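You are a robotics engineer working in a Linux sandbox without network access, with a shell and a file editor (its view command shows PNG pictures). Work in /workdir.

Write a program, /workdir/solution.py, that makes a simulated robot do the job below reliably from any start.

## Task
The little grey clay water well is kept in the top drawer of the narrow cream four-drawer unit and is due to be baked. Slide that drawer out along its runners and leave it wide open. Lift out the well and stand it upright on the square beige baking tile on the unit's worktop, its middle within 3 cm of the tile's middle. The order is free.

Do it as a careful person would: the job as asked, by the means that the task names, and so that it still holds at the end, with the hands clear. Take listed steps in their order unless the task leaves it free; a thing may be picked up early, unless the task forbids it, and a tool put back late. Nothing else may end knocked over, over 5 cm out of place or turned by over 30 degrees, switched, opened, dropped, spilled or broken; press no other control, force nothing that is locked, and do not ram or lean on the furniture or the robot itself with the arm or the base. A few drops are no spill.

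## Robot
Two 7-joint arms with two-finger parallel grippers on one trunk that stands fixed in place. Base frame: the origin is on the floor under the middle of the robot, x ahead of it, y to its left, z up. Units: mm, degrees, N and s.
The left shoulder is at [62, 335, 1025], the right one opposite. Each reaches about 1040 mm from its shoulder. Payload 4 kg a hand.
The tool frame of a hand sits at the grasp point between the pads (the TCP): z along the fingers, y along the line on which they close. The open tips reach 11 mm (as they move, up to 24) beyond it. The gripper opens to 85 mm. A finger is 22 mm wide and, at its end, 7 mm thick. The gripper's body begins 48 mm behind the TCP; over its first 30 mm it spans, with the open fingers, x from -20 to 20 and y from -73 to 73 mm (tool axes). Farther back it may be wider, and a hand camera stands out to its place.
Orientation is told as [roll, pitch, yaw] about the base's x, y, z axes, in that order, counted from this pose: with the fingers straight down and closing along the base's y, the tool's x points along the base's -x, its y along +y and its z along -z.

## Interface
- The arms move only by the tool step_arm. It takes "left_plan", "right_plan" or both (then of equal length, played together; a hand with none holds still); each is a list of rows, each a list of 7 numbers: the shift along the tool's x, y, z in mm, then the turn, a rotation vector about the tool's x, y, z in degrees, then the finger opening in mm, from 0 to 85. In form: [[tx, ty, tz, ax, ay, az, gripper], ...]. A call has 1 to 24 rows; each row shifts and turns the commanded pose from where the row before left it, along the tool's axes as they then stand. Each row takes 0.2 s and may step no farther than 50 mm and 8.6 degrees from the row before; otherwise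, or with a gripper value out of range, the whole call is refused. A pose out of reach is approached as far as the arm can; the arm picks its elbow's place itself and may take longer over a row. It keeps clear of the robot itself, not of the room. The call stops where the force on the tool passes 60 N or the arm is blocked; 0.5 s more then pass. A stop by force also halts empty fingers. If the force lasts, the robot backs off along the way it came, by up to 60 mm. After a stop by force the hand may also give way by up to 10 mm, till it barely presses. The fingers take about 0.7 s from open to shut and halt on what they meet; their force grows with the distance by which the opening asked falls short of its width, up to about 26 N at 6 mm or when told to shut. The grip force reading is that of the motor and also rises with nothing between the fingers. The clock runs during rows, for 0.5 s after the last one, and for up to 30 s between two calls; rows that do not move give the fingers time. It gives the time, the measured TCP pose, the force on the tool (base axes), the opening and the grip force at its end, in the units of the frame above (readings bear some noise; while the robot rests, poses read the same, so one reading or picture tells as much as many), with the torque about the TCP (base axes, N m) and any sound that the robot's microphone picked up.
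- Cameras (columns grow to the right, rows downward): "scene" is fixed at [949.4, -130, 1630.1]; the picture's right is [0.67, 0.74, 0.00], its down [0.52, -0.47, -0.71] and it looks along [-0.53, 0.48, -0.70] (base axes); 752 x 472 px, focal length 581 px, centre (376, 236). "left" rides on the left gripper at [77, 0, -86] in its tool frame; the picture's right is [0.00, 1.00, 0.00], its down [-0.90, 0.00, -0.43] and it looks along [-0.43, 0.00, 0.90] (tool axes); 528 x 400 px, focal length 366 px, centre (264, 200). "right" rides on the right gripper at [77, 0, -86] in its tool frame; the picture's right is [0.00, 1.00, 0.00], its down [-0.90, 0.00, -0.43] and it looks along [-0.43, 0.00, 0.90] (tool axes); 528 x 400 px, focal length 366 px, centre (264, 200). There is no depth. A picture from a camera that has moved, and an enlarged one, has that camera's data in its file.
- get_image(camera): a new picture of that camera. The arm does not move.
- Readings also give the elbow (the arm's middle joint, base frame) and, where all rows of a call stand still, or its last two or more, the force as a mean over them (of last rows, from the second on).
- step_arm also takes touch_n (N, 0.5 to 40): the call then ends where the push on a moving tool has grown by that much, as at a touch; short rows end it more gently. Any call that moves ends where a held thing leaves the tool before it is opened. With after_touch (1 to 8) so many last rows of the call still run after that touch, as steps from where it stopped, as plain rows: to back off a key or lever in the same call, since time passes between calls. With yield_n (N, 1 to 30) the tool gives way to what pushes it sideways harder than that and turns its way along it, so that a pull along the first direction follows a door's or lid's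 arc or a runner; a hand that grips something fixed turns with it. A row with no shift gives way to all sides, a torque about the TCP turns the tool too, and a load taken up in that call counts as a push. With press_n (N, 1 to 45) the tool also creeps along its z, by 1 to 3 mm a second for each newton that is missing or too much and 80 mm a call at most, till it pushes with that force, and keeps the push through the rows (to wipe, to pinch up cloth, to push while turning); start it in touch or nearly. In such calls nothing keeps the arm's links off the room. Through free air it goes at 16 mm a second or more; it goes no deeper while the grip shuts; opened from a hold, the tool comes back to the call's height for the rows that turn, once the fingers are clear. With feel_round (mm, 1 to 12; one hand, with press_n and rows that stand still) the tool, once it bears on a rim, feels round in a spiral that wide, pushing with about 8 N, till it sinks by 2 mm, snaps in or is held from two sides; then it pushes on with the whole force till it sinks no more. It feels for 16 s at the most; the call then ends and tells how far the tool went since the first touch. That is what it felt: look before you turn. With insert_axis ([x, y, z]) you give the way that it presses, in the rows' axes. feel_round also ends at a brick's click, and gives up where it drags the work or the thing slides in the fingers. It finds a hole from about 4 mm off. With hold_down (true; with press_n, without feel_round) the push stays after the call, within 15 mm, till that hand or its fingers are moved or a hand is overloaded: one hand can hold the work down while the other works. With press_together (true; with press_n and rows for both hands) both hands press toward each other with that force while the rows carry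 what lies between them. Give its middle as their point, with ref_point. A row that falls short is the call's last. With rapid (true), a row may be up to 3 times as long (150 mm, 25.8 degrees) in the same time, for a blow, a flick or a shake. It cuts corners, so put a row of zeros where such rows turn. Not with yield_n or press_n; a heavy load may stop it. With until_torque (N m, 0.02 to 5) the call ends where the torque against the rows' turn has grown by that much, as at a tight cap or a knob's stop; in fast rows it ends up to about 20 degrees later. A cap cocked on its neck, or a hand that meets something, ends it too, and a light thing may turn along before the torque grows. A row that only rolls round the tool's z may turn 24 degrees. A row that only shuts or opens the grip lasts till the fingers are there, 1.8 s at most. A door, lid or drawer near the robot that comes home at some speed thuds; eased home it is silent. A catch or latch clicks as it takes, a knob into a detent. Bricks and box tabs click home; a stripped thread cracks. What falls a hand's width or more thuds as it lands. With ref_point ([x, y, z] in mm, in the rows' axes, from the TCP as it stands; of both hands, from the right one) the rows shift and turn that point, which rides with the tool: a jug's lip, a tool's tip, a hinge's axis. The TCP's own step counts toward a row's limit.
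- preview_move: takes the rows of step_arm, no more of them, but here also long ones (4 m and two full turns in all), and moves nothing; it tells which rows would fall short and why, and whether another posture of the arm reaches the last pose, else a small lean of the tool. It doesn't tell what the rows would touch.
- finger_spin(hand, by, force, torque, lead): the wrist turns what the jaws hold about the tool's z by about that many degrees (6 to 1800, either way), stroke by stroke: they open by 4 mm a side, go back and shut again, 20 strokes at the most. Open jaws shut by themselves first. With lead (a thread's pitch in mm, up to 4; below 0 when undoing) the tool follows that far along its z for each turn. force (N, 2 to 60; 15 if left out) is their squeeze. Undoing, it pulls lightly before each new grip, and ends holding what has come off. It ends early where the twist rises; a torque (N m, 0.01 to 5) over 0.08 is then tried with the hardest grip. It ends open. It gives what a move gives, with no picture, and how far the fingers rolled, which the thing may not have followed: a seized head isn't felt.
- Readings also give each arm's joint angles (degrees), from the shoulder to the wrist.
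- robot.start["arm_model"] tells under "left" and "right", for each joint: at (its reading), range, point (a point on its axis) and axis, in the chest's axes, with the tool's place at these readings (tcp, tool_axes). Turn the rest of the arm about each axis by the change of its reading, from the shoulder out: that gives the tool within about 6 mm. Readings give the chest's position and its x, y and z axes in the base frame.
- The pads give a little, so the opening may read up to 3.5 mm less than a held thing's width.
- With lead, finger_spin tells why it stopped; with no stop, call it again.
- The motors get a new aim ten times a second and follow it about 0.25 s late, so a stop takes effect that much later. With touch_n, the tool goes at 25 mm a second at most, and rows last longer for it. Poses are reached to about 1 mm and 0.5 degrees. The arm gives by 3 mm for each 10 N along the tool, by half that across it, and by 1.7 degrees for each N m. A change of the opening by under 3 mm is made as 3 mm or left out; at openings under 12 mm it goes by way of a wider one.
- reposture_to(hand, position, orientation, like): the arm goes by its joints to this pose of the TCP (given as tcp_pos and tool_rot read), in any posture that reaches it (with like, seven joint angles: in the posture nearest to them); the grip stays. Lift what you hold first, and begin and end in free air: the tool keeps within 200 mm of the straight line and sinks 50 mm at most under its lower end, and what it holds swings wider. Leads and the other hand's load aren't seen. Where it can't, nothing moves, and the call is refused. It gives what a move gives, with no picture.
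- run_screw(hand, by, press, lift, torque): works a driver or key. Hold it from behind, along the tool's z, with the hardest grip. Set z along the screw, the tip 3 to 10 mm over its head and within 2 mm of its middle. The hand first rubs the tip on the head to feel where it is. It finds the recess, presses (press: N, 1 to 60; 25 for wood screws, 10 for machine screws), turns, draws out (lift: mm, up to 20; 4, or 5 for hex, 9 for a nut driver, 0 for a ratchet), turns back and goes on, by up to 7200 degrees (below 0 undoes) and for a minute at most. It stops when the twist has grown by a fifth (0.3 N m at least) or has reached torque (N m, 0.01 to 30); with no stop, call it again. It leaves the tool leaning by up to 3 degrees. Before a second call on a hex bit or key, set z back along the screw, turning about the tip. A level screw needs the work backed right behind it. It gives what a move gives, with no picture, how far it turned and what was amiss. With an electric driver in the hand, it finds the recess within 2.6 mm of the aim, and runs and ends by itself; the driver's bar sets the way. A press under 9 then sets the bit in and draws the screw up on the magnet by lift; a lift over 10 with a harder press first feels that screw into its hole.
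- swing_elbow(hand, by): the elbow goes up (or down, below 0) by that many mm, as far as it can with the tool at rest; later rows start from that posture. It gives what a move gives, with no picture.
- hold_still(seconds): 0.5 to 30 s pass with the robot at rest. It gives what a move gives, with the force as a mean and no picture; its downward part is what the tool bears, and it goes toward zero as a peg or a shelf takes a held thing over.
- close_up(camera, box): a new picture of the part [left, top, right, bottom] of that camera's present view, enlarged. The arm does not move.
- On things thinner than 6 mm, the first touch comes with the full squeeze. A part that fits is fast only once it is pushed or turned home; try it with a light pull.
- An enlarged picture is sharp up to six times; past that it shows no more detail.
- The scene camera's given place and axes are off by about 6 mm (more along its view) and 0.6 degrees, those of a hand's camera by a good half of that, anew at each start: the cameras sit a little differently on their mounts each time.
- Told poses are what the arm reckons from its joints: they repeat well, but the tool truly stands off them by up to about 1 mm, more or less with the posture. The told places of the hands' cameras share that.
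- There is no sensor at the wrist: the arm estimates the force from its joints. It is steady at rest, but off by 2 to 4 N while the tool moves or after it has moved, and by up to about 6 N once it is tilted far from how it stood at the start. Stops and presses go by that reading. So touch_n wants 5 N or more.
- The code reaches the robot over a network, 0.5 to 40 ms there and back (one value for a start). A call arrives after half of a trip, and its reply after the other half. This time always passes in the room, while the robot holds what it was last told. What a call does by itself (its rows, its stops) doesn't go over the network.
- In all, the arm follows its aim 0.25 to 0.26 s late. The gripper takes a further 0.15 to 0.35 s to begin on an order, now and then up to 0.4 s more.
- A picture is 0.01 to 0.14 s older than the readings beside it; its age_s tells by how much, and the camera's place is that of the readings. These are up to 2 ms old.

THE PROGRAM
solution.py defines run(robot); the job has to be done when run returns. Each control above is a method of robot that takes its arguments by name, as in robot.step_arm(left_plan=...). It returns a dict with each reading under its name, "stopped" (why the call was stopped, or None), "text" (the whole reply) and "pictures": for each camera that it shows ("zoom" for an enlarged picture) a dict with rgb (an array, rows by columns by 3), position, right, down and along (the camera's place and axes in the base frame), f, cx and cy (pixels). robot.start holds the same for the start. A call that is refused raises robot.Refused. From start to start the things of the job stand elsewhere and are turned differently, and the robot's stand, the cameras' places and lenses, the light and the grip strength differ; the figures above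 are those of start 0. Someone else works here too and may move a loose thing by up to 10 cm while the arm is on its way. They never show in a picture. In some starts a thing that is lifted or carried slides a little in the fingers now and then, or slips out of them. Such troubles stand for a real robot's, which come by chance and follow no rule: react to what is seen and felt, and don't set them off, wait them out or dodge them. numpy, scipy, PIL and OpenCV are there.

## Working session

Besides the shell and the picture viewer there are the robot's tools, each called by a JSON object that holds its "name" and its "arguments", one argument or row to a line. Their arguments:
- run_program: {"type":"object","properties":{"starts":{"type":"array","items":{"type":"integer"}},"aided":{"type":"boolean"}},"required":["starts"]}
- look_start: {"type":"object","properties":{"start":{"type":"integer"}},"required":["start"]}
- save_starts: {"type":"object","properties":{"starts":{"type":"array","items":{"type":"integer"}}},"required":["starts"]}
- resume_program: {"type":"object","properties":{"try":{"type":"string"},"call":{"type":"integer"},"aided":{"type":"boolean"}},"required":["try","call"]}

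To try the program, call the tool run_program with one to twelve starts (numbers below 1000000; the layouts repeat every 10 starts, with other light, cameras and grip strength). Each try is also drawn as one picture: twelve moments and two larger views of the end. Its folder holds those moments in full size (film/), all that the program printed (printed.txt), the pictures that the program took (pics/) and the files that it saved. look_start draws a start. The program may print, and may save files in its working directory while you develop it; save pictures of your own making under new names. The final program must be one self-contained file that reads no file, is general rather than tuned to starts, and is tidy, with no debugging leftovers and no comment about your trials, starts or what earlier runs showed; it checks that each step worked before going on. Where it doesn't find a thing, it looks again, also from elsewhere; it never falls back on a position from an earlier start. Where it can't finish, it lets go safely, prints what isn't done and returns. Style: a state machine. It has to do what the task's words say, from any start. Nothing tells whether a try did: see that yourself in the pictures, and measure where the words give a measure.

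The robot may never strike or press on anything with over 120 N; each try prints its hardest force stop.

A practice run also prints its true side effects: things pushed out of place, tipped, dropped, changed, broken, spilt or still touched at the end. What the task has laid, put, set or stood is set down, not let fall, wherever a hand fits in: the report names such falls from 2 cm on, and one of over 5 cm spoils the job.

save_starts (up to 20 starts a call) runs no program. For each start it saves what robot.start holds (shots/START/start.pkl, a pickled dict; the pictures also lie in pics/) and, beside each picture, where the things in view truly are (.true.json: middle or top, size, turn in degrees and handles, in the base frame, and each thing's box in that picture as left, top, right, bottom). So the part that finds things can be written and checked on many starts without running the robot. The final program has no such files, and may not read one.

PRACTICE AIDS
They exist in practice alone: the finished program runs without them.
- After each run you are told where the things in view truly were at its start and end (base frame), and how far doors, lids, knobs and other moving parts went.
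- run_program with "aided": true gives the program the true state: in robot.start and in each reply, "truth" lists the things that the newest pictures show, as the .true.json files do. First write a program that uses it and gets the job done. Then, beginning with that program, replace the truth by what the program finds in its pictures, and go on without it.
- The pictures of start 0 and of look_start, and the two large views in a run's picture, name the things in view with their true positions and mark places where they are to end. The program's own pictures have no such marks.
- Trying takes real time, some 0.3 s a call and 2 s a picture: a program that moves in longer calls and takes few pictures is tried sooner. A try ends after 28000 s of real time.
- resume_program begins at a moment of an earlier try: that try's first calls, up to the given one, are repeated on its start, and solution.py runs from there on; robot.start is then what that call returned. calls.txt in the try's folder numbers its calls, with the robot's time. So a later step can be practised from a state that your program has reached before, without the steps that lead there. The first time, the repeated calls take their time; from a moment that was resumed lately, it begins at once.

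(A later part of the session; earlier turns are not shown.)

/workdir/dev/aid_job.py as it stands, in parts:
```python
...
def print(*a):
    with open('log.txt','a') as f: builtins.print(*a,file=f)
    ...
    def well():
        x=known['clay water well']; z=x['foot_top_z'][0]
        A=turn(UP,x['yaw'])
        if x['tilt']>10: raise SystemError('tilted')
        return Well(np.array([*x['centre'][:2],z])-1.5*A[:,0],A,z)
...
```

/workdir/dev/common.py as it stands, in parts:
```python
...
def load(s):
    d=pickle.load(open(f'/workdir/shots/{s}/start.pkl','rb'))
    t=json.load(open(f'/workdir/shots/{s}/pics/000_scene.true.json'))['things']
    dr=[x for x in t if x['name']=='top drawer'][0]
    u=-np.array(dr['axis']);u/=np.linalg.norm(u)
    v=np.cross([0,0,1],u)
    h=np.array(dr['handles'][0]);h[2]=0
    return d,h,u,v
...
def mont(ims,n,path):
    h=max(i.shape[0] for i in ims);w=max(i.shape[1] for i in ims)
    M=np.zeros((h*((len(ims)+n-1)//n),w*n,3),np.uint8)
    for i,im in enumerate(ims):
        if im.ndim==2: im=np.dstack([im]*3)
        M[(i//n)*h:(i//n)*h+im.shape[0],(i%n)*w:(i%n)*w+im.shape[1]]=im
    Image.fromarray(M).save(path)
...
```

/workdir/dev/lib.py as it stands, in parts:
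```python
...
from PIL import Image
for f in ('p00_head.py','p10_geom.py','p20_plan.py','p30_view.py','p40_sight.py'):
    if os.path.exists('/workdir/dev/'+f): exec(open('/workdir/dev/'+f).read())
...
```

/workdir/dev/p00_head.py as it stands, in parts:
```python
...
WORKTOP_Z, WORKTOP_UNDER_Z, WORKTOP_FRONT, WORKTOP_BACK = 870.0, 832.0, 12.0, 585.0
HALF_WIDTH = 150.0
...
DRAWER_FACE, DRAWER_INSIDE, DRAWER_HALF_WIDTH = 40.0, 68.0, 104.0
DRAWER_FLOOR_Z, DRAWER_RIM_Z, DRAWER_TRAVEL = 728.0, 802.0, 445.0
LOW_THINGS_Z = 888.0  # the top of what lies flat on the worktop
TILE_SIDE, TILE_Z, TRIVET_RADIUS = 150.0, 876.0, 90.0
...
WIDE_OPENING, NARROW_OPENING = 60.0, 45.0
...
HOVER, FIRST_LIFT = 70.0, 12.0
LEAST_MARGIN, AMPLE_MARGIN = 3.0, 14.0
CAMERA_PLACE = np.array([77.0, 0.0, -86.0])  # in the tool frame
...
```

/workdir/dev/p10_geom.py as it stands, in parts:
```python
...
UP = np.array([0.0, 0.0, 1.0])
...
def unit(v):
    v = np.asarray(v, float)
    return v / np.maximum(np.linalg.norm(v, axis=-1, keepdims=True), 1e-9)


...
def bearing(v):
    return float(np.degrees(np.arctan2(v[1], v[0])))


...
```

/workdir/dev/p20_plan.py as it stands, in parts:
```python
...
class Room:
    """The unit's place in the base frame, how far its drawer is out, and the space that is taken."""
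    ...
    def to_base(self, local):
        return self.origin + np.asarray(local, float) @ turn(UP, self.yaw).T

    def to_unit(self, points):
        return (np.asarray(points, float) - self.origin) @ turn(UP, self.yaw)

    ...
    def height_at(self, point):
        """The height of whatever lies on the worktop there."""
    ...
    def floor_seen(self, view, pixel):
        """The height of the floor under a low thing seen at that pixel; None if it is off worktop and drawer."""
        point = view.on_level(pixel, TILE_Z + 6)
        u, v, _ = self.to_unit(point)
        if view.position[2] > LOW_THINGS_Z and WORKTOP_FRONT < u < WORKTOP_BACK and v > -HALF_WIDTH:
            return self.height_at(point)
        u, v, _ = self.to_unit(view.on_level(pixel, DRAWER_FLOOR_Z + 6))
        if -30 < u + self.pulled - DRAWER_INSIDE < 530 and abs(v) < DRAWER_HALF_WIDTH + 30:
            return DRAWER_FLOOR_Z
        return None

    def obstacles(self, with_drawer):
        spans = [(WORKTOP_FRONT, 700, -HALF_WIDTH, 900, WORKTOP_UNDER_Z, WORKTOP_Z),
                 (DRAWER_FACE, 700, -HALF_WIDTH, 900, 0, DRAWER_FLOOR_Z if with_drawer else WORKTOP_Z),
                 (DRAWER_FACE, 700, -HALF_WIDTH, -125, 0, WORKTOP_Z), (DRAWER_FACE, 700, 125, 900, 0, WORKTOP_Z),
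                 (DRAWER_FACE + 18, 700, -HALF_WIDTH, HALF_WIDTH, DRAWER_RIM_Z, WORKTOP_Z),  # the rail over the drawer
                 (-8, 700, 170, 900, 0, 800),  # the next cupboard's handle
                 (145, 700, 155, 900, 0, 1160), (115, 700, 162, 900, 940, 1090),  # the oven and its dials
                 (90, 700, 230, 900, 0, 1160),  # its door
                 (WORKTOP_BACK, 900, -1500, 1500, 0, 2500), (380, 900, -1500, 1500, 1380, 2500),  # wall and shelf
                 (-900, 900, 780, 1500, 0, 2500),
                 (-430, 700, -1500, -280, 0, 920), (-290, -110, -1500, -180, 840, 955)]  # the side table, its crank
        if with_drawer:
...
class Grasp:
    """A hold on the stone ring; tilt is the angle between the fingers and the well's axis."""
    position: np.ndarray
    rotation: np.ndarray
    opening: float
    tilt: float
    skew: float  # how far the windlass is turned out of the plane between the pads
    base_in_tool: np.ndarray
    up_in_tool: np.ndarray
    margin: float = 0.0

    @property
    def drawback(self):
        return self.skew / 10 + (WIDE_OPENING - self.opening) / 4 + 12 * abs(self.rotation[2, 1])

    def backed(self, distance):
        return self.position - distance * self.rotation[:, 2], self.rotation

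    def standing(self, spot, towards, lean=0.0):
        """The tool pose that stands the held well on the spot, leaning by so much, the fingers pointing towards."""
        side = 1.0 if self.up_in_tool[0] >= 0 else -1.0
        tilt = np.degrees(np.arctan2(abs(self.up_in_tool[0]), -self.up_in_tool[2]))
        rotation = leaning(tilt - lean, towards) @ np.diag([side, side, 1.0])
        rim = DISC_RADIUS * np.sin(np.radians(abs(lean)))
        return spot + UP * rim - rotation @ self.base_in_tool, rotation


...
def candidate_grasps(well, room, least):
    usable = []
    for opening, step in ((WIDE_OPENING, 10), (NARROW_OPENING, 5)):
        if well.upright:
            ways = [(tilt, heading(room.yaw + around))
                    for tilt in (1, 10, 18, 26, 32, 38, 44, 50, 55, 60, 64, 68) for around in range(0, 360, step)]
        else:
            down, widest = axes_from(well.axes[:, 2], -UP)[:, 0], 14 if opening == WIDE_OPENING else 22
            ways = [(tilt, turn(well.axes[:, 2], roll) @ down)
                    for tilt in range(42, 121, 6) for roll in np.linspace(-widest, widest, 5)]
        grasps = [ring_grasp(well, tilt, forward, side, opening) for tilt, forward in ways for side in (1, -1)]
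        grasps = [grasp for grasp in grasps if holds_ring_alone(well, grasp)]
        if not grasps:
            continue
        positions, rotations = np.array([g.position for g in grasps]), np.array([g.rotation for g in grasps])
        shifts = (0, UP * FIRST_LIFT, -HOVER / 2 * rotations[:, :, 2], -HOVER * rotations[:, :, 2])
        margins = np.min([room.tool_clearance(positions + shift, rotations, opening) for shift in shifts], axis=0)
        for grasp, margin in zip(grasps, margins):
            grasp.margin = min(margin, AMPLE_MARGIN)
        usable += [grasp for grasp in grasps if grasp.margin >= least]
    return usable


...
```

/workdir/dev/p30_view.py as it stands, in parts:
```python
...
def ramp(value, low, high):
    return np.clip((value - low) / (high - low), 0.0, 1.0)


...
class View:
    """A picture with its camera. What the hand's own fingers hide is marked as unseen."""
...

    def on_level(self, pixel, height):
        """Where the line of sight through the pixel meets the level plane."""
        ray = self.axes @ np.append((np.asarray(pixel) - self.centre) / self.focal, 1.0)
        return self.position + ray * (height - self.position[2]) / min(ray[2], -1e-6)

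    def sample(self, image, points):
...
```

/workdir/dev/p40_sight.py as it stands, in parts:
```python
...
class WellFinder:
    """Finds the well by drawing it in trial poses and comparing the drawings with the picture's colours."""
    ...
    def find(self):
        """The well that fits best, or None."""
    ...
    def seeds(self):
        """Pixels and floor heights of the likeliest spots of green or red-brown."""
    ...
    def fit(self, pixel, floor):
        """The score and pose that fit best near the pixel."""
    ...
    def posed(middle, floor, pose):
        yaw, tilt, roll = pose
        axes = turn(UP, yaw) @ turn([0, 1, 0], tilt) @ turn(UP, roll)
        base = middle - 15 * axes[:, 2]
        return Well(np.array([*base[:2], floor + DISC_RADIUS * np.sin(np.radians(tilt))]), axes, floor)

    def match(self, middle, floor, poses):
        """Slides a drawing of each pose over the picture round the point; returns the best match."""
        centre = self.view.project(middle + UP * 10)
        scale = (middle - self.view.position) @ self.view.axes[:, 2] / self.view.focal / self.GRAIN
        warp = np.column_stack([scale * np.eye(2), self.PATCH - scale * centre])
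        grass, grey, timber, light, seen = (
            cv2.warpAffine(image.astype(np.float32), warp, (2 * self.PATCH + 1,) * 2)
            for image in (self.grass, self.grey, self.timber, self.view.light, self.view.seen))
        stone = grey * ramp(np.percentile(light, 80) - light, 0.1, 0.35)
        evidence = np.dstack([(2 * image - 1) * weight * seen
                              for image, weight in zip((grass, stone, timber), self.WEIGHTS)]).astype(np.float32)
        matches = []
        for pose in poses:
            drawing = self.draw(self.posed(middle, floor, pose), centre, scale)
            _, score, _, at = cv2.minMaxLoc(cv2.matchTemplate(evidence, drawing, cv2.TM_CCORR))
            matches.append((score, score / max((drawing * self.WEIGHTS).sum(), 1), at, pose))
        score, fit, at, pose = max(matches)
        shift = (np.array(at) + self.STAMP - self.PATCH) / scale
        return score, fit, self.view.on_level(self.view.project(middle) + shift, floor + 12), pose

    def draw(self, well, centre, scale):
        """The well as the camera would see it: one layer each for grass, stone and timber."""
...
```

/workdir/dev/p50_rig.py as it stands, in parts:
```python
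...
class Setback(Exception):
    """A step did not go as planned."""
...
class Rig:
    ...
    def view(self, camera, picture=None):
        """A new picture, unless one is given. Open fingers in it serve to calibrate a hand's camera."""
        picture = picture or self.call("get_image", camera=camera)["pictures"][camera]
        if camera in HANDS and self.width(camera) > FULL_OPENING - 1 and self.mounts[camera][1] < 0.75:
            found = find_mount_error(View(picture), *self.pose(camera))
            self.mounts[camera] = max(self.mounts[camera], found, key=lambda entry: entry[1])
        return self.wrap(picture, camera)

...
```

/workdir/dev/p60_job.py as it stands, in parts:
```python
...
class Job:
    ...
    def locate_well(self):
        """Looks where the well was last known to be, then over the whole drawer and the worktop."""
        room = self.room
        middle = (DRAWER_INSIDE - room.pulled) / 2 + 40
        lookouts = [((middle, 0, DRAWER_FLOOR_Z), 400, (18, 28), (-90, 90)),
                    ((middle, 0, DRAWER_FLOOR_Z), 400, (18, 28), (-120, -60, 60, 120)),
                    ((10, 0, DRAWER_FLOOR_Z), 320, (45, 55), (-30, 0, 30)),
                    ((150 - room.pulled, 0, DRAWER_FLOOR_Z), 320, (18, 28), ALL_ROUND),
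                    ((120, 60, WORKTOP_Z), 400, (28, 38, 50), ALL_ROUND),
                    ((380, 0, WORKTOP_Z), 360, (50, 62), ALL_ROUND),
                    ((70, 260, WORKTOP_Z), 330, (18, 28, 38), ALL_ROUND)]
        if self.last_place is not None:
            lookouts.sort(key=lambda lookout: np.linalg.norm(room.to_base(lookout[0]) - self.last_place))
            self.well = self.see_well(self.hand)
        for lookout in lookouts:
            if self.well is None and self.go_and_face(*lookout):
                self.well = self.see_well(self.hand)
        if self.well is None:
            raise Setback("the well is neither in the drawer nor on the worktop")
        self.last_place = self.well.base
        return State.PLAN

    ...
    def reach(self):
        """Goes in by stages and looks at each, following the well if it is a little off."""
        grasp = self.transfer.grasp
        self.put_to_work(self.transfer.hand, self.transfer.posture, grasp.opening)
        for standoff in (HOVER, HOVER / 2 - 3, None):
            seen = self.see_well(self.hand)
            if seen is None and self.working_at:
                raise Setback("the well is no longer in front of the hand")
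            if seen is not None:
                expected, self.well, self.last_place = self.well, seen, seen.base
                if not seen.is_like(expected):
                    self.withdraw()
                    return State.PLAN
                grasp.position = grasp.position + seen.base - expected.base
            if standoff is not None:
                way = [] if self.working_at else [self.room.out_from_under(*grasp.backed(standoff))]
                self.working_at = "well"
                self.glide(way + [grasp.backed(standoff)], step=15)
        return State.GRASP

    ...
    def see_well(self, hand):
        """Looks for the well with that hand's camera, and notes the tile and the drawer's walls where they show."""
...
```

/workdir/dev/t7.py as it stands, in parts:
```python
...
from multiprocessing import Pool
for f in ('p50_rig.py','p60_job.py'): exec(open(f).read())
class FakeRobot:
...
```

```bash
cd /workdir/runs/012_start12; ls pics | grep png | tr '\n' ' '; grep -n "fit score\|SETBACK\|TRUE\|get_image\|close_up\|transfer" log.txt | sed -n 1,200p | cut -c1-200 | sed -n 25,70p; cat ../../dev/common.py
```

```text
000_left.png 000_right.png 000_scene.png 009_left.png 029_right.png 030_zoom.png 037_right.png 038_zoom.png 041_right.png 043_right.png 055_right.png 056_zoom.png 067_left.png 068_zoom.png 069_zoom.png 070_zoom.png 072_zoom.png 074_left.png 077_left.png 078_zoom.png 079_zoom.png 080_zoom.png 081_zoom.png 086_left.png 087_zoom.png 092_left.png 093_zoom.png 094_zoom.png 095_zoom.png 097_zoom.png 099_left.png 101_left.png 102_zoom.png 104_zoom.png 105_zoom.png 106_zoom.png 111_left.png 112_zoom.png 117_left.png 118_zoom.png 119_zoom.png 120_zoom.png 121_zoom.png 124_left.png 126_left.png 127_zoom.png 128_zoom.png 129_zoom.png 130_zoom.png 135_left.png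 136_zoom.png 141_left.png 142_zoom.png 143_zoom.png 144_zoom.png 145_zoom.png 148_left.png 150_left.png 151_zoom.png 152_zoom.png 153_zoom.png 154_zoom.png 159_left.png 160_zoom.png 165_left.png 166_zoom.png 167_zoom.png 168_zoom.png 169_zoom.png 171_left.png 173_left.png 174_zoom.png 175_zoom.png 176_zoom.png 177_zoom.png 182_left.png 183_zoom.png 188_left.png 189_zoom.png 190_zoom.png 191_zoom.png 192_zoom.png 194_left.png 196_left.png 197_zoom.png 199_zoom.png 200_zoom.png 201_zoom.png 205_left.png 206_zoom.png 211_left.png 212_zoom.png 213_zoom.png 214_zoom.png 215_zoom.png 217_left.png 219_left.png 220_zoom.png 221_zoom.png 222_zoom.png 224_zoom.png 228_left.png 229_zoom.png 234_left.png 235_zoom.png 236_zoom.png 237_zoom.png 238_zoom.png 240_left.png 242_left.png 243_zoom.png 244_zoom.png 245_zoom.png 246_zoom.png 251_left.png 252_zoom.png 257_left.png 258_zoom.png 259_zoom.png 260_zoom.png 261_zoom.png 263_left.png 89:transfer None (0.7s)
90:transfer None (0.7s)
91:transfer left tilt 1 op 60.0 az 90 top True skew 45 gm 5.8 to [ 58. 122. 870.] az -25 lean 0.0 m 5.8 (7.7s)
102:      get_image {'camera': 'left'}
103:      TRUE {'centre': [595.0, 65.0, 753.0], 'size': [46.0, 42.0, 50.0], 'yaw': 136.0, 'tilt': 0, 'foot_top_z': [728.0, 778.0]}
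105:      close_up {'camera': 'left', 'box': [180, 62, 366, 247]}
106:      TRUE {'centre': [595.0, 65.0, 753.0], 'size': [46.0, 42.0, 50.0], 'yaw': 136.0, 'tilt': 0, 'foot_top_z': [728.0, 778.0]}
107:fit score -157 fit -0.13 base [595.7  63.4 728. ] unit [-62.7  80.1 728. ] upright True yaw 135 (0.3s)
108:fit score -166 fit -0.14 base [595.4  63.4 728. ] unit [-63.  80. 728.] upright True yaw 135 (0.3s)
109:fit score -161 fit -0.13 base [595.3  63.7 728. ] unit [-63.1  80.3 728. ] upright True yaw 135 (0.3s)
110:fit score -161 fit -0.13 base [595.9  63.3 728. ] unit [-62.5  80.  728. ] upright True yaw 135 (0.3s)
111:      close_up {'camera': 'left', 'box': [205, 59, 390, 244]}
112:      TRUE {'centre': [595.0, 65.0, 753.0], 'size': [46.0, 42.0, 50.0], 'yaw': 136.0, 'tilt': 0, 'foot_top_z': [728.0, 778.0]}
113:fit score -170 fit -0.14 base [595.5  63.5 728. ] unit [-62.9  80.2 728. ] upright True yaw 135 (0.3s)
114:fit score -175 fit -0.14 base [596.   63.3 728. ] unit [-62.3  79.9 728. ] upright True yaw 135 (0.3s)
115:fit score -171 fit -0.14 base [596.   62.9 728. ] unit [-62.4  79.6 728. ] upright True yaw 135 (0.3s)
116:fit score -150 fit -0.12 base [595.7  63.2 728. ] unit [-62.7  79.9 728. ] upright True yaw 135 (0.3s)
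117:      close_up {'camera': 'left', 'box': [165, 68, 349, 253]}
118:      TRUE {'centre': [595.0, 65.0, 753.0], 'size': [46.0, 42.0, 50.0], 'yaw': 136.0, 'tilt': 0, 'foot_top_z': [728.0, 778.0]}
119:fit score -167 fit -0.14 base [595.5  63.5 728. ] unit [-62.9  80.1 728. ] upright True yaw 135 (0.3s)
120:fit score 0 fit 0.00 base [705.5  89.9 748.5] unit [ 47.1 106.7 748.5] upright False yaw 60 (0.4s)
121:fit score -172 fit -0.14 base [595.9  62.9 728. ] unit [-62.5  79.6 728. ] upright True yaw 135 (0.3s)
122:fit score -169 fit -0.14 base [595.6  63.3 728. ] unit [-62.8  80.  728. ] upright True yaw 135 (0.3s)
123:      close_up {'camera': 'left', 'box': [196, 94, 376, 274]}
124:      TRUE {'centre': [595.0, 65.0, 753.0], 'size': [46.0, 42.0, 50.0], 'yaw': 136.0, 'tilt': 0, 'foot_top_z': [728.0, 778.0]}
125:fit score -151 fit -0.12 base [595.7  63.4 728. ] unit [-62.7  80.1 728. ] upright True yaw 135 (0.3s)
126:fit score 0 fit 0.00 base [710.2  91.  748.5] unit [ 51.8 107.9 748.5] upright False yaw 76 (0.4s)
127:fit score -147 fit -0.12 base [595.2  63.8 728. ] unit [-63.2  80.4 728. ] upright True yaw 135 (0.3s)
128:fit score -153 fit -0.13 base [595.9  63.4 728. ] unit [-62.5  80.  728. ] upright True yaw 135 (0.3s)
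130:      get_image {'camera': 'left'}
131:      TRUE {'centre': [595.0, 65.0, 753.0], 'size': [46.0, 42.0, 50.0], 'yaw': 136.0, 'tilt': 0, 'foot_top_z': [728.0, 778.0]}
133:fit score -190 fit -0.12 base [712.3 111.4 748.5] unit [ 53.8 128.3 748.5] upright False yaw 164 (0.4s)
134:fit score -223 fit -0.13 base [712.  114.5 748.5] unit [ 53.6 131.3 748.5] upright False yaw 176 (0.4s)
135:fit score 0 fit 0.00 base [672.8 -33.6 728. ] unit [ 14.5 -16.9 728. ] upright True yaw 103 (0.3s)
136:fit score -908 fit -0.48 base [670.4 123.4 748.5] unit [ 11.9 140.2 748.5] upright False yaw 36 (0.4s)
137:reach SETBACK the well is no longer in front of the hand
140:      get_image {'camera': 'left'}
141:      TRUE {'centre': [595.0, 65.0, 753.0], 'size': [46.0, 42.0, 50.0], 'yaw': 136.0, 'tilt': 0, 'foot_top_z': [728.0, 778.0]}
143:      close_up {'camera': 'left', 'box': [186, 54, 343, 210]}
144:      TRUE {'centre': [595.0, 65.0, 753.0], 'size': [46.0, 42.0, 50.0], 'yaw': 136.0, 'tilt': 0, 'foot_top_z': [728.0, 778.0]}
145:fit score 91 fit 0.08 base [596.2  62.9 728. ] unit [-62.2  79.5 728. ] upright True yaw 139 (0.3s)
146:fit score 109 fit 0.09 base [596.1  63.2 728. ] unit [-62.3  79.9 728. ] upright True yaw 139 (0.3s)
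147:fit score 101 fit 0.08 base [595.8  63.  728. ] unit [-62.6  79.6 728. ] upright True yaw 139 (0.3s)
148:fit score 107 fit 0.09 base [595.9  63.2 728. ] unit [-62.5  79.9 728. ] upright True yaw 139 (0.3s)
149:      close_up {'camera': 'left', 'box': [206, 50, 363, 207]}
150:      TRUE {'centre': [595.0, 65.0, 753.0], 'size': [46.0, 42.0, 50.0], 'yaw': 136.0, 'tilt': 0, 'foot_top_z': [728.0, 778.0]}
import json,pickle,numpy as np,cv2
from PIL import Image
def load(s):
    d=pickle.load(open(f'/workdir/shots/{s}/start.pkl','rb'))
    t=json.load(open(f'/workdir/shots/{s}/pics/000_scene.true.json'))['things']
    dr=[x for x in t if x['name']=='top drawer'][0]
    u=-np.array(dr['axis']);u/=np.linalg.norm(u)
    v=np.cross([0,0,1],u)
    h=np.array(dr['handles'][0]);h[2]=0
    return d,h,u,v
def proj(c,P):
    d=np.asarray(P,float)-np.array(c['position'])
    z=d@np.array(c['along'])
    return np.stack([c['cx']+c['f']*(d@np.array(c['right']))/z,c['cy']+c['f']*(d@np.array(c['down']))/z],-1)
def rect(c,o,a,b,ra,rb,s=1.0):
    A,B=np.meshgrid(np.arange(ra[0],ra[1],s),np.arange(rb[0],rb[1],s))
    P=o+A[...,None]*a+B[...,None]*b
    q=proj(c,P).astype(np.float32)-0.5
    return cv2.remap(np.ascontiguousarray(c['rgb']),q[...,0],q[...,1],cv2.INTER_LINEAR)
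def grid(im,ra,rb,s,step=50):
    im=im.copy()
    for x in range(int(np.ceil(ra[0]/step))*step,ra[1],step):
        X=int((x-ra[0])/s);cv2.line(im,(X,0),(X,8),(0,255,0),1);cv2.putText(im,str(x),(X-10,20),0,0.35,(0,255,0))
        for y in range(int(np.ceil(rb[0]/step))*step,rb[1],step):
            cv2.circle(im,(X,int((y-rb[0])/s)),1,(0,255,0),-1)
    for y in range(int(np.ceil(rb[0]/step))*step,rb[1],step):
        Y=int((y-rb[0])/s);cv2.line(im,(0,Y),(8,Y),(0,255,0),1);cv2.putText(im,str(y),(10,Y+4),0,0.35,(0,255,0))
    return im
def mont(ims,n,path):
    h=max(i.shape[0] for i in ims);w=max(i.shape[1] for i in ims)
    M=np.zeros((h*((len(ims)+n-1)//n),w*n,3),np.uint8)
    for i,im in enumerate(ims):
        if im.ndim==2: im=np.dstack([im]*3)
        M[(i//n)*h:(i//n)*h+im.shape[0],(i%n)*w:(i%n)*w+im.shape[1]]=im
    Image.fromarray(M).save(path)
def ray(c,x,y):
    d=np.array(c['along'])+(x-c['cx'])/c['f']*np.array(c['right'])+(y-c['cy'])/c['f']*np.array(c['down']); return np.array(c['position']),d/np.linalg.norm(d)
def onz(c,x,y,z):
    o,d=ray(c,x,y); return o+d*(z-o[2])/d[2]
def onp(c,x,y,ax,val):
    o,d=ray(c,x,y); return o+d*(val-o[ax])/d[ax]
def P(f): return pickle.load(open(f,'rb'))[0]
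np.set_printoptions(precision=1,suppress=True)
```

```bash
cd /workdir/dev; cat > v1.py <<'E'
from lib import *
def pic(run,name):
    d=f'/workdir/runs/{run}/pics/{name}'
    c=json.load(open(d+'.json')); c['rgb']=np.array(Image.open(d+'.png').convert('RGB')); return c
if __name__=='__main__':
    ims=[]
    for n in('067_left','068_zoom','074_left','056_zoom'):
        c=pic('012_start12',n); v=View(c); f=WellFinder(v,None)
        stone=f.grey*ramp(np.percentile(v.light,80)-v.light,.1,.35)
        ims+=[cv2.resize(c['rgb'],(480,400)),cv2.resize((np.dstack([f.timber,f.grass,stone])*255).astype(np.uint8),(480,400))]
        print(n,c['rgb'].shape)
    mont(ims,4,'r1.png')
E
python v1.py
```

```text
067_left (400, 528, 3)
068_zoom (400, 528, 3)
074_left (400, 528, 3)
056_zoom (400, 528, 3)
```

View /workdir/dev/r1.png

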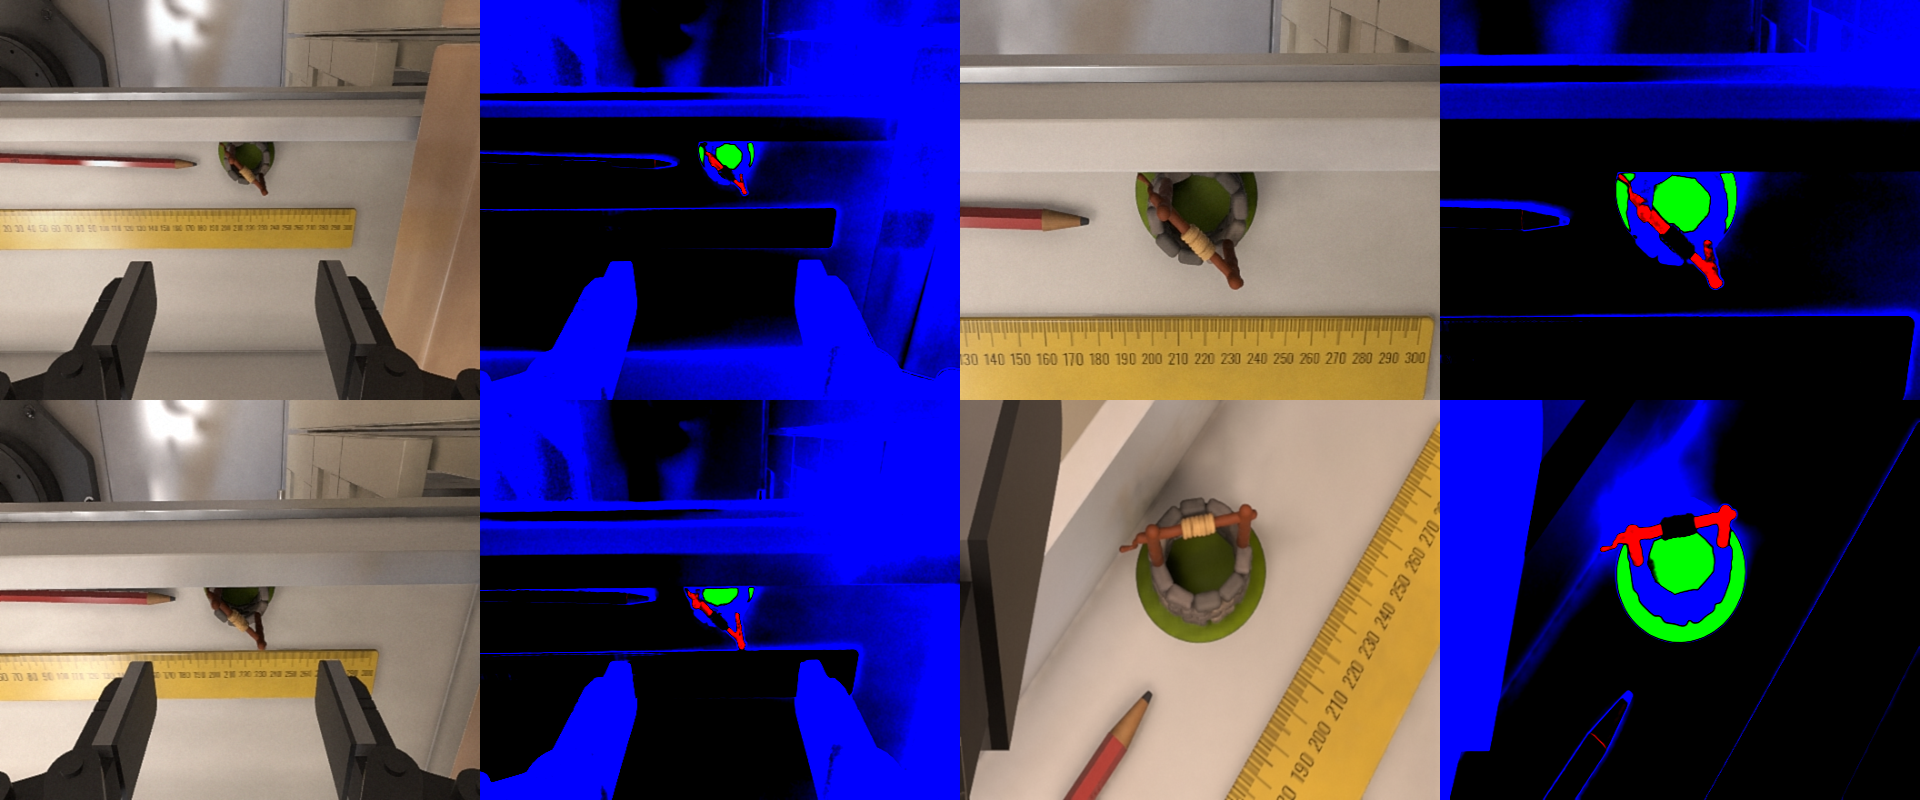

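```bash
cd /workdir/runs/012_start14; ls pics | grep png | tr '\n' ' '; grep -n "fit score\|SETBACK\|get_image\|close_up\|transfer\|==>" log.txt | cut -c1-170 | sed -n 45,90p; cd /workdir/dev; cat > v2.py <<'E'
from v1 import *
ims=[]
for n in('096_right',):
    c=pic('012_start14',n); v=View(c); f=WellFinder(v,None)
    stone=f.grey*ramp(np.percentile(v.light,80)-v.light,.1,.35)
    ims+=[c['rgb'],(np.dstack([f.timber,f.grass,stone])*255).astype(np.uint8)]
    print(c['position'],c['along'])
mont(ims,2,'r1.png')
E
python v2.py
```

```text
000_left.png 000_right.png 000_scene.png 009_left.png 011_left.png 031_left.png 032_zoom.png 038_left.png 039_zoom.png 041_left.png 043_left.png 055_left.png 062_right.png 063_zoom.png 071_left.png 072_zoom.png 080_right.png 081_zoom.png 083_right.png 086_right.png 096_right.png 097_right.png 099_right.png 100_right.png 101_right.png 102_right.png 104_right.png 105_right.png 106_right.png 142:      get_image {'camera': 'right'}
145:fit score 606 fit 0.38 base [461.4  33.9 748.5] unit [-209.5  -38.2  748.5] upright False yaw 118 (0.4s)
146:fit score -147 fit -0.15 base [458.7  52.2 728. ] unit [-198.4  -23.3  728. ] upright True yaw 113 (0.3s)
147:fit score 594 fit 0.38 base [460.3  33.1 748.5] unit [-210.8  -37.9  748.5] upright False yaw 116 (0.4s)
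148:reach ==> GRASP (2.8s)
151:grasp ==> CARRY (0.0s)
154:carry ==> SET_DOWN (0.0s)
159:set_down ==> LOCATE_WELL (0.0s)
160:      get_image {'camera': 'right'}
163:fit score 602 fit 0.52 base [1300.4 2568.2  890.5] unit [2174.9 1162.3  890.5] upright False yaw -24 (0.4s)
164:locate_well ==> PLAN (0.6s)
165:transfer None (2.1s)
166:transfer None (2.1s)
167:transfer None (5.2s)
168:plan SETBACK no hand can take the well where it is
169:      get_image {'camera': 'right'}
172:fit score 347 fit 0.28 base [ 899.2 1613.5  890.5] unit [1216.5  770.2  890.5] upright False yaw -24 (0.4s)
173:fit score -549 fit -0.48 base [1267.4 2431.5  890.5] unit [2055.  1088.9  890.5] upright False yaw -24 (0.4s)
174:fit score 506 fit 0.41 base [655.5 886.1 890.5] unit [530.  427.7 890.5] upright False yaw -24 (0.4s)
175:locate_well ==> PLAN (1.4s)
176:transfer None (0.1s)
177:transfer None (0.1s)
178:transfer None (0.1s)
179:plan SETBACK no hand can take the well where it is
180:      get_image {'camera': 'right'}
183:fit score 440 fit 0.35 base [655.6 885.5 890.5] unit [529.7 427.2 890.5] upright False yaw -24 (0.4s)
184:fit score -576 fit -0.50 base [1257.6 2411.7  890.5] unit [2034.1 1081.8  890.5] upright False yaw -24 (0.4s)
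185:fit score 504 fit 0.41 base [ 813.7 1277.3  890.5] unit [918.4 592.7 890.5] upright False yaw -24 (0.4s)
186:locate_well ==> PLAN (1.3s)
187:transfer None (0.1s)
188:transfer None (0.1s)
189:transfer None (0.1s)
190:plan SETBACK no hand can take the well where it is
191:      get_image {'camera': 'right'}
194:fit score 316 fit 0.26 base [ 897.1 1615.1  890.5] unit [1216.1  772.8  890.5] upright False yaw -24 (0.4s)
195:fit score -515 fit -0.45 base [1249.9 2386.8  890.5] unit [2011.1 1069.6  890.5] upright False yaw -24 (0.4s)
196:fit score 501 fit 0.40 base [649.3 870.7 890.5] unit [514.7 421.1 890.5] upright False yaw -24 (0.4s)
197:locate_well ==> PLAN (1.5s)
198:transfer None (0.1s)
199:transfer None (0.1s)
200:transfer None (0.1s)
201:plan SETBACK no hand can take the well where it is
202:      get_image {'camera': 'right'}
205:fit score 612 fit 0.53 base [1366.7 2733.6  890.5] unit [2338.7 1232.5  890.5] upright False yaw -24 (0.4s)
206:locate_well ==> PLAN (0.5s)
207:transfer None (2.0s)
[406.2, 222.9, 919.7] [0.4154, 0.9049, 0.0926]
```

View /workdir/dev/r1.png

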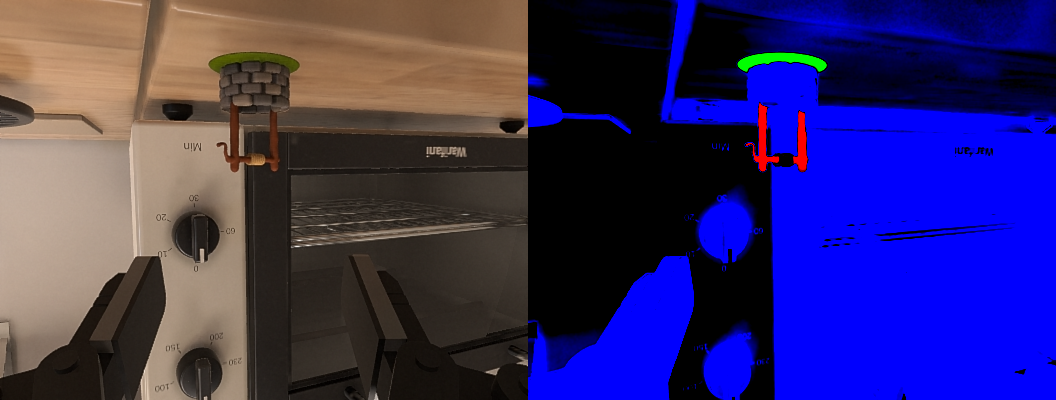

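```bash
cd /workdir/dev; python - <<'E'
import re
def sub(f,a,b):
    s=open(f).read(); assert s.count(a)==1,(f,a,s.count(a)); open(f,'w').write(s.replace(a,b))
sub('p30_view.py','''    def on_level(self, pixel, height):
        """Where the line of sight through the pixel meets the level plane."""
        ray = self.axes @ np.append((np.asarray(pixel) - self.centre) / self.focal, 1.0)
        return self.position + ray * (height - self.position[2]) / min(ray[2], -1e-6)
''','''    def on_level(self, pixels, height):
        """Where the line of sight through each pixel meets the level plane."""
        rays = (np.asarray(pixels) - self.centre) / self.focal @ self.axes[:, :2].T + self.axes[:, 2]
        return self.position + rays * (height - self.position[2]) / np.minimum(rays[..., 2:], -1e-6)
''')
sub('p20_plan.py','''        point = view.on_level(pixel, TILE_Z + 6)
        u, v, _ = self.to_unit(point)
        if view.position[2] > LOW_THINGS_Z and WORKTOP_FRONT < u < WORKTOP_BACK and v > -HALF_WIDTH:
            return self.height_at(point)
        u, v, _ = self.to_unit(view.on_level(pixel, DRAWER_FLOOR_Z + 6))
        if -30 < u + self.pulled - DRAWER_INSIDE < 530 and abs(v) < DRAWER_HALF_WIDTH + 30:
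            return DRAWER_FLOOR_Z
        return None
''','''        point = view.on_level(pixel, TILE_Z + 6)
        u, v, _ = self.to_unit(point)
        if view.position[2] > LOW_THINGS_Z and WORKTOP_FRONT < u < WORKTOP_BACK and -HALF_WIDTH < v < 3 * HALF_WIDTH:
            return self.height_at(point)
        u, v, _ = self.to_unit(view.on_level(pixel, DRAWER_FLOOR_Z + 6))
        if -30 < u + self.pulled - DRAWER_INSIDE < 530 and abs(v) < DRAWER_HALF_WIDTH + 30:
            return DRAWER_FLOOR_Z
        return None

    def in_plain_view(self, eyes, points):
        """Whether each point is seen steeply enough to place it, and past the worktop's edge and the drawer's rim."""
        eyes, points = self.to_unit(eyes), self.to_unit(points)
        sight = unit(points - eyes)
        (u_top, _), (u_under, _), (u_rim, v_rim) = (
            np.moveaxis(eyes + sight * np.minimum(height - eyes[..., 2:], 0) / np.minimum(sight[..., 2:], -1e-6), -1, 0)[:2]
            for height in (WORKTOP_Z, WORKTOP_UNDER_Z, DRAWER_RIM_Z))
        into_drawer = ((np.maximum(u_top, u_under) < WORKTOP_FRONT) & (u_under > DRAWER_FACE + 18 - self.pulled)
                       & (u_rim > DRAWER_INSIDE - self.pulled) & (np.abs(v_rim) < DRAWER_HALF_WIDTH))
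        return (sight[..., 2] < -0.36) & (into_drawer | (points[..., 2] > WORKTOP_UNDER_Z))
''')
sub('p20_plan.py','''    margin: float = 0.0

    @property
    def drawback(self):
        return self.skew / 10 + (WIDE_OPENING - self.opening) / 4 + 12 * abs(self.rotation[2, 1])
''','''    margin: float = 0.0
    blind: bool = False  # the hand's camera loses sight of the well on the way in

    @property
    def drawback(self):
        return self.skew / 10 + (WIDE_OPENING - self.opening) / 4 + 12 * abs(self.rotation[2, 1]) + 4 * self.blind
''')
sub('p20_plan.py','''        for grasp, margin in zip(grasps, margins):
            grasp.margin = min(margin, AMPLE_MARGIN)
''','''        eyes = positions + rotations @ (CAMERA_PLACE - (0, 0, HOVER / 2))
        for grasp, margin, in_view in zip(grasps, margins, room.in_plain_view(eyes, well.base + UP * 2)):
            grasp.margin, grasp.blind = min(margin, AMPLE_MARGIN), not in_view
''')
sub('p40_sight.py','''        stone = grey * ramp(np.percentile(light, 80) - light, 0.1, 0.35)
        evidence = np.dstack([(2 * image - 1) * weight * seen
                              for image, weight in zip((grass, stone, timber), self.WEIGHTS)]).astype(np.float32)
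        matches = []
        for pose in poses:
            drawing = self.draw(self.posed(middle, floor, pose), centre, scale)
            _, score, _, at = cv2.minMaxLoc(cv2.matchTemplate(evidence, drawing, cv2.TM_CCORR))
            matches.append((score, score / max((drawing * self.WEIGHTS).sum(), 1), at, pose))
''','''        pixels = centre + (np.dstack(np.indices(seen.shape)[::-1]) - self.PATCH) / scale
        seen = seen * self.room.in_plain_view(self.view.position, self.view.on_level(pixels, floor))
        stone = grey * ramp(np.percentile(light, 80) - light, 0.1, 0.35)
        evidence = np.dstack([(2 * image - 1) * weight * seen
                              for image, weight in zip((grass, stone, timber), self.WEIGHTS)]).astype(np.float32)
        matches = []
        for pose in poses:
            drawing = self.draw(self.posed(middle, floor, pose), centre, scale)
            _, score, _, (x, y) = cv2.minMaxLoc(cv2.matchTemplate(evidence, drawing, cv2.TM_CCORR))
            weights = drawing @ self.WEIGHTS
            showing = (weights * seen[y:y + len(drawing), x:x + len(drawing)]).sum()
            matches.append((score, score / max(showing, 0.7 * weights.sum(), 1), (x, y), pose))
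''')
sub('p60_job.py','''            if seen is None and self.working_at:
                raise Setback("the well is no longer in front of the hand")
''','''            if seen is None and self.working_at and not grasp.blind:
                self.planner.failed_grasps.append(grasp)
                raise Setback("the well is not seen in front of the hand")
''')
sub('p60_job.py','''            self.well = self.see_well(self.hand)
        for lookout''','''            self.well = self.transfer and self.see_well(self.hand)
        for lookout''')
E
cat c6.py | head -60; cat c7.py | head -60; cat t7.py | head -50
```

```text
from lib import *
for tag in sys.argv[1:]:
    E=[];t=time.time()
    for f in files(tag):
        if tag=='drawer' and 'zdrawer' in f: continue
        room=true_room(f); room.tile=np.array([*room.to_base([335,35,0])[:2],room.yaw+3]); room.trivet=room.to_base([140,0,888])
        v=vw(f); w=WellFinder(v,room).find(); T=true_well(f)
        if w is None or T is None or not w.upright or w.floor!=T.floor: print('  ?',f[18:],T and T.base,w and (w.base,w.upright,round(w.fit,2))); continue
        hp=pk(f)[2]; d=w.base-T.base; fw=unit((T.base-v.position)*[1,1,0])
        E.append([d@fw,d@np.cross(UP,fw),(bearing(w.axes[:,0])-bearing(T.axes[:,0])+90)%180-90,w.fit*10])
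    E=np.array(E); print(tag,len(E),'mean',E.mean(0),'std',E.std(0),'max',np.abs(E).max(0),'min fit %.2f'%(E[:,-1].min()/10),'%.1fs each'%((time.time()-t)/len(E)))
from lib import *
def pic(p):
    c=json.load(open(p+'.json')); c['rgb']=np.array(Image.open(p+'.png').convert('RGB')); return c
items=[(s,load(s)[0]['pictures']['scene']) for s in range(20)]+[(int(d.split('start')[-1]),pic(d+'/pics/000_scene')) for d in sorted(glob.glob('../runs/00[89]_*')+glob.glob('../runs/010_*'))]
R=[]
for s,c in items:
    st,h,u,v=load(s%10); room=Room(h,round(bearing(u)/15)*15); V=View(c)
    p,sc=find_unit([V]); r=Room(p,p[2]); tl,ts=find_tile(V,room); T=room.to_base([335,35,0])[:2]
    e=[np.linalg.norm(tl[:2]-T)]+[np.linalg.norm(tl[:2]+(room.to_base(a)-r.to_base(a))[:2]-T) for a in ((0,0,0),(150,0,0),(335,0,0),(150,-150,0))]
    R.append(e+[sc*10,ts*10])
R=np.array(R); print(R.mean(0),R.max(0),R.min(0)); print(np.sort(R[:,0])); print(np.sort(R[:,2])); print(np.sort(R[:,3]))
from lib import *
from multiprocessing import Pool
for f in ('p50_rig.py','p60_job.py'): exec(open(f).read())
class FakeRobot:
    def __init__(s,st): s.start=st
@functools.lru_cache(None)
def job_for(s,place=None):
    st,h,u,v=load(s); job=Job(FakeRobot(st)); room=job.room
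    room.origin[:2],room.yaw=(h[:2],round(bearing(u)/15)*15) if place is None else (place[:2],place[2])
    room.tile=np.array([*room.to_base([335,35,0])[:2],room.yaw+3]); room.trivet=room.to_base([140,0,884])
    job.pull_plan=job.planner.pull(job.rig.joints())
    room.pulled=min(job.pull_plan.distance,443) if job.pull_plan else 0
    job.rig.reading=dict(st,**{h+'_joint angles':job.planner.parked[h] for h in HANDS})
    return job
def plan_for(job,well):
    job.well=well; job.planner.failed_grasps.clear()
    try: job.plan(); return job.transfer
    except Setback: return None
def up(room,u,v,yaw,z=DRAWER_FLOOR_Z): return Well(room.to_base([u,v,z]),turn(UP,room.yaw+yaw),z)
def cell(a):
    s,u,v,yaw=a; job=job_for(s); t=plan_for(job,up(job.room,u,v,yaw))
    return '  ..  ' if t is None else '%3.0f%s%2d'%(t.margin,'T' if t.spot[2]==876 else 's',t.grasp.tilt)
if __name__=='__main__':
    with Pool(os.cpu_count()) as P:
        for s,yaws in((6,(-85,)),(8,(33,)),(2,(126,)),(4,(16,))):
            for yaw in yaws:
                print('layout',s,'yaw',yaw); us=(20,35,50,65,80,95); vs=(-78,-60,-30,0,30,60,78)
                R=P.map(cell,[(s,u,v,yaw) for u in us for v in vs])
                for i,u in enumerate(us): print('%4d'%u,' '.join(R[i*len(vs):(i+1)*len(vs)]))
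```

```bash
cd /workdir/dev; ls ../runs/006_start1/ | head -30 | tr '\n' ' '; cat > v3.py <<'E'
from v1 import *
def room_for(s,pulled):
    st,h,u,v=load(s%10); room=Room(h,round(bearing(u)/15)*15); room.pulled=pulled
    room.tile=np.array([*room.to_base([335,35,0])[:2],room.yaw+3]); room.trivet=room.to_base([140,0,884]); return room
if __name__=='__main__':
  for run,s,names in(('012_start12',12,('056_zoom','067_left','068_zoom','072_zoom','074_left','077_left','078_zoom')),('012_start14',14,('096_right','097_right','099_right'))):
    room=room_for(s,443)
    for n in names:
        w=WellFinder(View(pic(run,n)),room).find()
        print(run,n,w and (w.base,w.upright,round(bearing(w.axes[:,0])),round(w.fit,2)))
E
python v3.py; python c6.py $(ls ../runs/00[5-7]_start*/v*.pkl | sed 's/.*v[0-9]*_//; s/.pkl//' | sort -u | grep -v "start\|handle\|scene\|tile" | head -8) 2>&1 | tail -40
```

```text
calls.txt film film.png log.txt pics printed.txt solution.py v01_start.pkl v02_handle.pkl v03_handle2.pkl v04_left_handle.pkl v05_drawer.pkl v06_scene.pkl 012_start12 056_zoom (array([596.5,  59.3, 728. ]), np.True_, 135, np.float64(0.77))
012_start12 067_left None
012_start12 068_zoom None
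012_start12 072_zoom None
012_start12 074_left None
012_start12 077_left None
012_start12 078_zoom (array([594.1,  61.2, 728. ]), np.True_, 139, np.float64(0.32))
012_start14 096_right None
012_start14 097_right None
012_start14 099_right None
  ? start15/v05_drawer.pkl [381.9 151.5 728. ] None
  ? start2/v05_drawer.pkl [604.9  57.8 728. ] None
  ? start8/v05_drawer.pkl None None
  ? start18/v06_drawer.pkl [671.7 -42.8 728. ] None
drawer 9 mean [-0.1  0.2  1.6  4.3] std [1.3 1.3 4.1 0.9] max [ 3.1  1.8 12.   5.8] min fit 0.34 1.7s each
  ? start7/v15_end.pkl [1045.9  169.   876. ] None
  ? start15/v23_end.pkl [992.5 219.  876. ] None
  ? start3/v23_end.pkl [829.1 644.8 876. ] None
  ? start4/v24_end.pkl [794.8 470.2 876. ] None
  ? start9/v15_end.pkl [831.  575.9 876. ] None
  ? start11/v24_end.pkl [830.9 507.  876. ] None
  ? start16/v24_end.pkl [946.5 170.2 876. ] None
  ? start18/v16_end.pkl [995.5 -80.2 876. ] None
end 2 mean [-0.6 -0.3 -2.5  3.5] std [6.5 6.  3.5 0.2] max [7.2 6.3 6.  3.8] min fit 0.33 2.7s each
  ? start4/v09_held.pkl [598.7 114.3 729. ] (array([595.8, 113.2, 728. ]), np.True_, np.float64(0.67))
held 14 mean [-0.1  0.4  0.4  7.1] std [1.3 1.1 1.1 0.9] max [3.7 2.7 2.  8.1] min fit 0.45 0.4s each
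high 6 mean [-0.1  0.  -0.5  5. ] std [0.9 0.8 1.5 0.8] max [1.8 1.  3.  6.3] min fit 0.40 0.7s each
hover 16 mean [-0.2  0.3  0.1  6.3] std [1.  1.4 1.  0.8] max [2.3 2.6 2.  7.7] min fit 0.51 0.4s each
  ? start0/v10_lifted.pkl [320.1 142.8 912. ] None
  ? start7/v10_lifted.pkl [669.2  99.3 914. ] (array([724.2,  61.5, 748.5]), np.False_, np.float64(0.69))
  ? start15/v10_lifted.pkl [381.9 151.5 912. ] (array([398.5, 224.9, 748.5]), np.False_, np.float64(0.37))
  ? start15/v18_lifted.pkl [712.7 307.8 911. ] None
  ? start3/v10_lifted.pkl [412.5 117.  912. ] (array([399.6,  61.3, 748.5]), np.False_, np.float64(0.68))
  ? start3/v18_lifted.pkl [571.1 514.5 912. ] None
  ? start4/v10_lifted.pkl [596.5 114.4 913. ] (array([626.1,  98.5, 748.5]), np.False_, np.float64(0.68))
  ? start4/v19_lifted.pkl [558.8 354.9 913. ] (array([524.2, 376.2, 870. ]), np.True_, np.float64(0.6))
  ? start9/v10_lifted.pkl [510.7 161.8 912. ] (array([487.1, 189.7, 748.5]), np.False_, np.float64(0.54))
  ? start11/v12_lifted.pkl [442.  -43.9 912. ] (array([453. , -77.6, 748.5]), np.False_, np.float64(0.56))
  ? start11/v20_lifted.pkl [570.6 369.6 911. ] None
  ? start12/v12_lifted.pkl [604.9  57.8 912. ] (array([638.3,  87.8, 748.5]), np.False_, np.float64(0.79))
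  ? start16/v12_lifted.pkl [572.9  97.5 913. ] (array([643.8,  63.5, 748.5]), np.False_, np.float64(0.95))
  ? start16/v20_lifted.pkl [664.4 256.4 911. ] None
  ? start18/v12_lifted.pkl [626.7 -42.8 911. ] (array([666.4, -26.1, 748.5]), np.False_, np.float64(0.68))
Traceback (most recent call last):
  File "/workdir/dev/c6.py", line 11, in <module>
    E=np.array(E); print(tag,len(E),'mean',E.mean(0),'std',E.std(0),'max',np.abs(E).max(0),'min fit %.2f'%(E[:,-1].min()/10),'%.1fs each'%((time.time()-t)/len(E)))
                                                                          ~~~~~~~~~~~~~^^^
ValueError: zero-size array to reduction operation maximum which has no identity
```

```bash
cd /workdir/dev; grep -n "mount\|find_drawer" ../runs/012_start12/log.txt | head; cat > v4.py <<'E'
from v3 import *
room=room_for(12,443)
ims=[]
_m=cv2.matchTemplate
last={}
def mt(e,d,k):
    r=_m(e,d,k); _,s,_,at=cv2.minMaxLoc(r)
    if last.get('e') is not e or s>last['s']: last.update(e=e,d=d,s=s,at=at)
    return r
cv2.matchTemplate=mt
for n in('056_zoom','068_zoom','074_left','078_zoom'):
    f=WellFinder(View(pic('012_start12',n)),room); px,fl=next(f.seeds()); s,w=f.fit(px,fl); print(n,s,w.fit,w.base)
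    e=last['e']; im=((e/np.array(f.WEIGHTS)+1)*127).astype(np.uint8)[...,[2,0,1]]
    d=np.zeros_like(im); x,y=last['at']; d[y:y+109,x:x+109]=(last['d']*255).astype(np.uint8)[...,[2,0,1]]
    ims+=[cv2.resize(i,None,fx=2,fy=2,interpolation=0) for i in (im,d,im//2+d//2)]
mont(ims,6,'r1.png')
E
python v4.py
```

```text
1:find_mount_error [ 0.4 -2.7  0.7] 0.83 (0.3s)
2:find_mount_error [1.5 1.4 5.2] 0.81 (0.3s)
41:find_drawer [218.1 -16.1  -0.1] 0.74 (0.0s)
056_zoom 949.109619140625 0.7651024741157799 [596.5  59.3 728. ]
068_zoom 186.80288696289062 0.2201566139810143 [594.4  60.2 728. ]
074_left 42.260276794433594 0.0423661922751214 [606.2  68.5 748.5]
078_zoom 298.8317565917969 0.3098307481511632 [594.   60.8 728. ]
```

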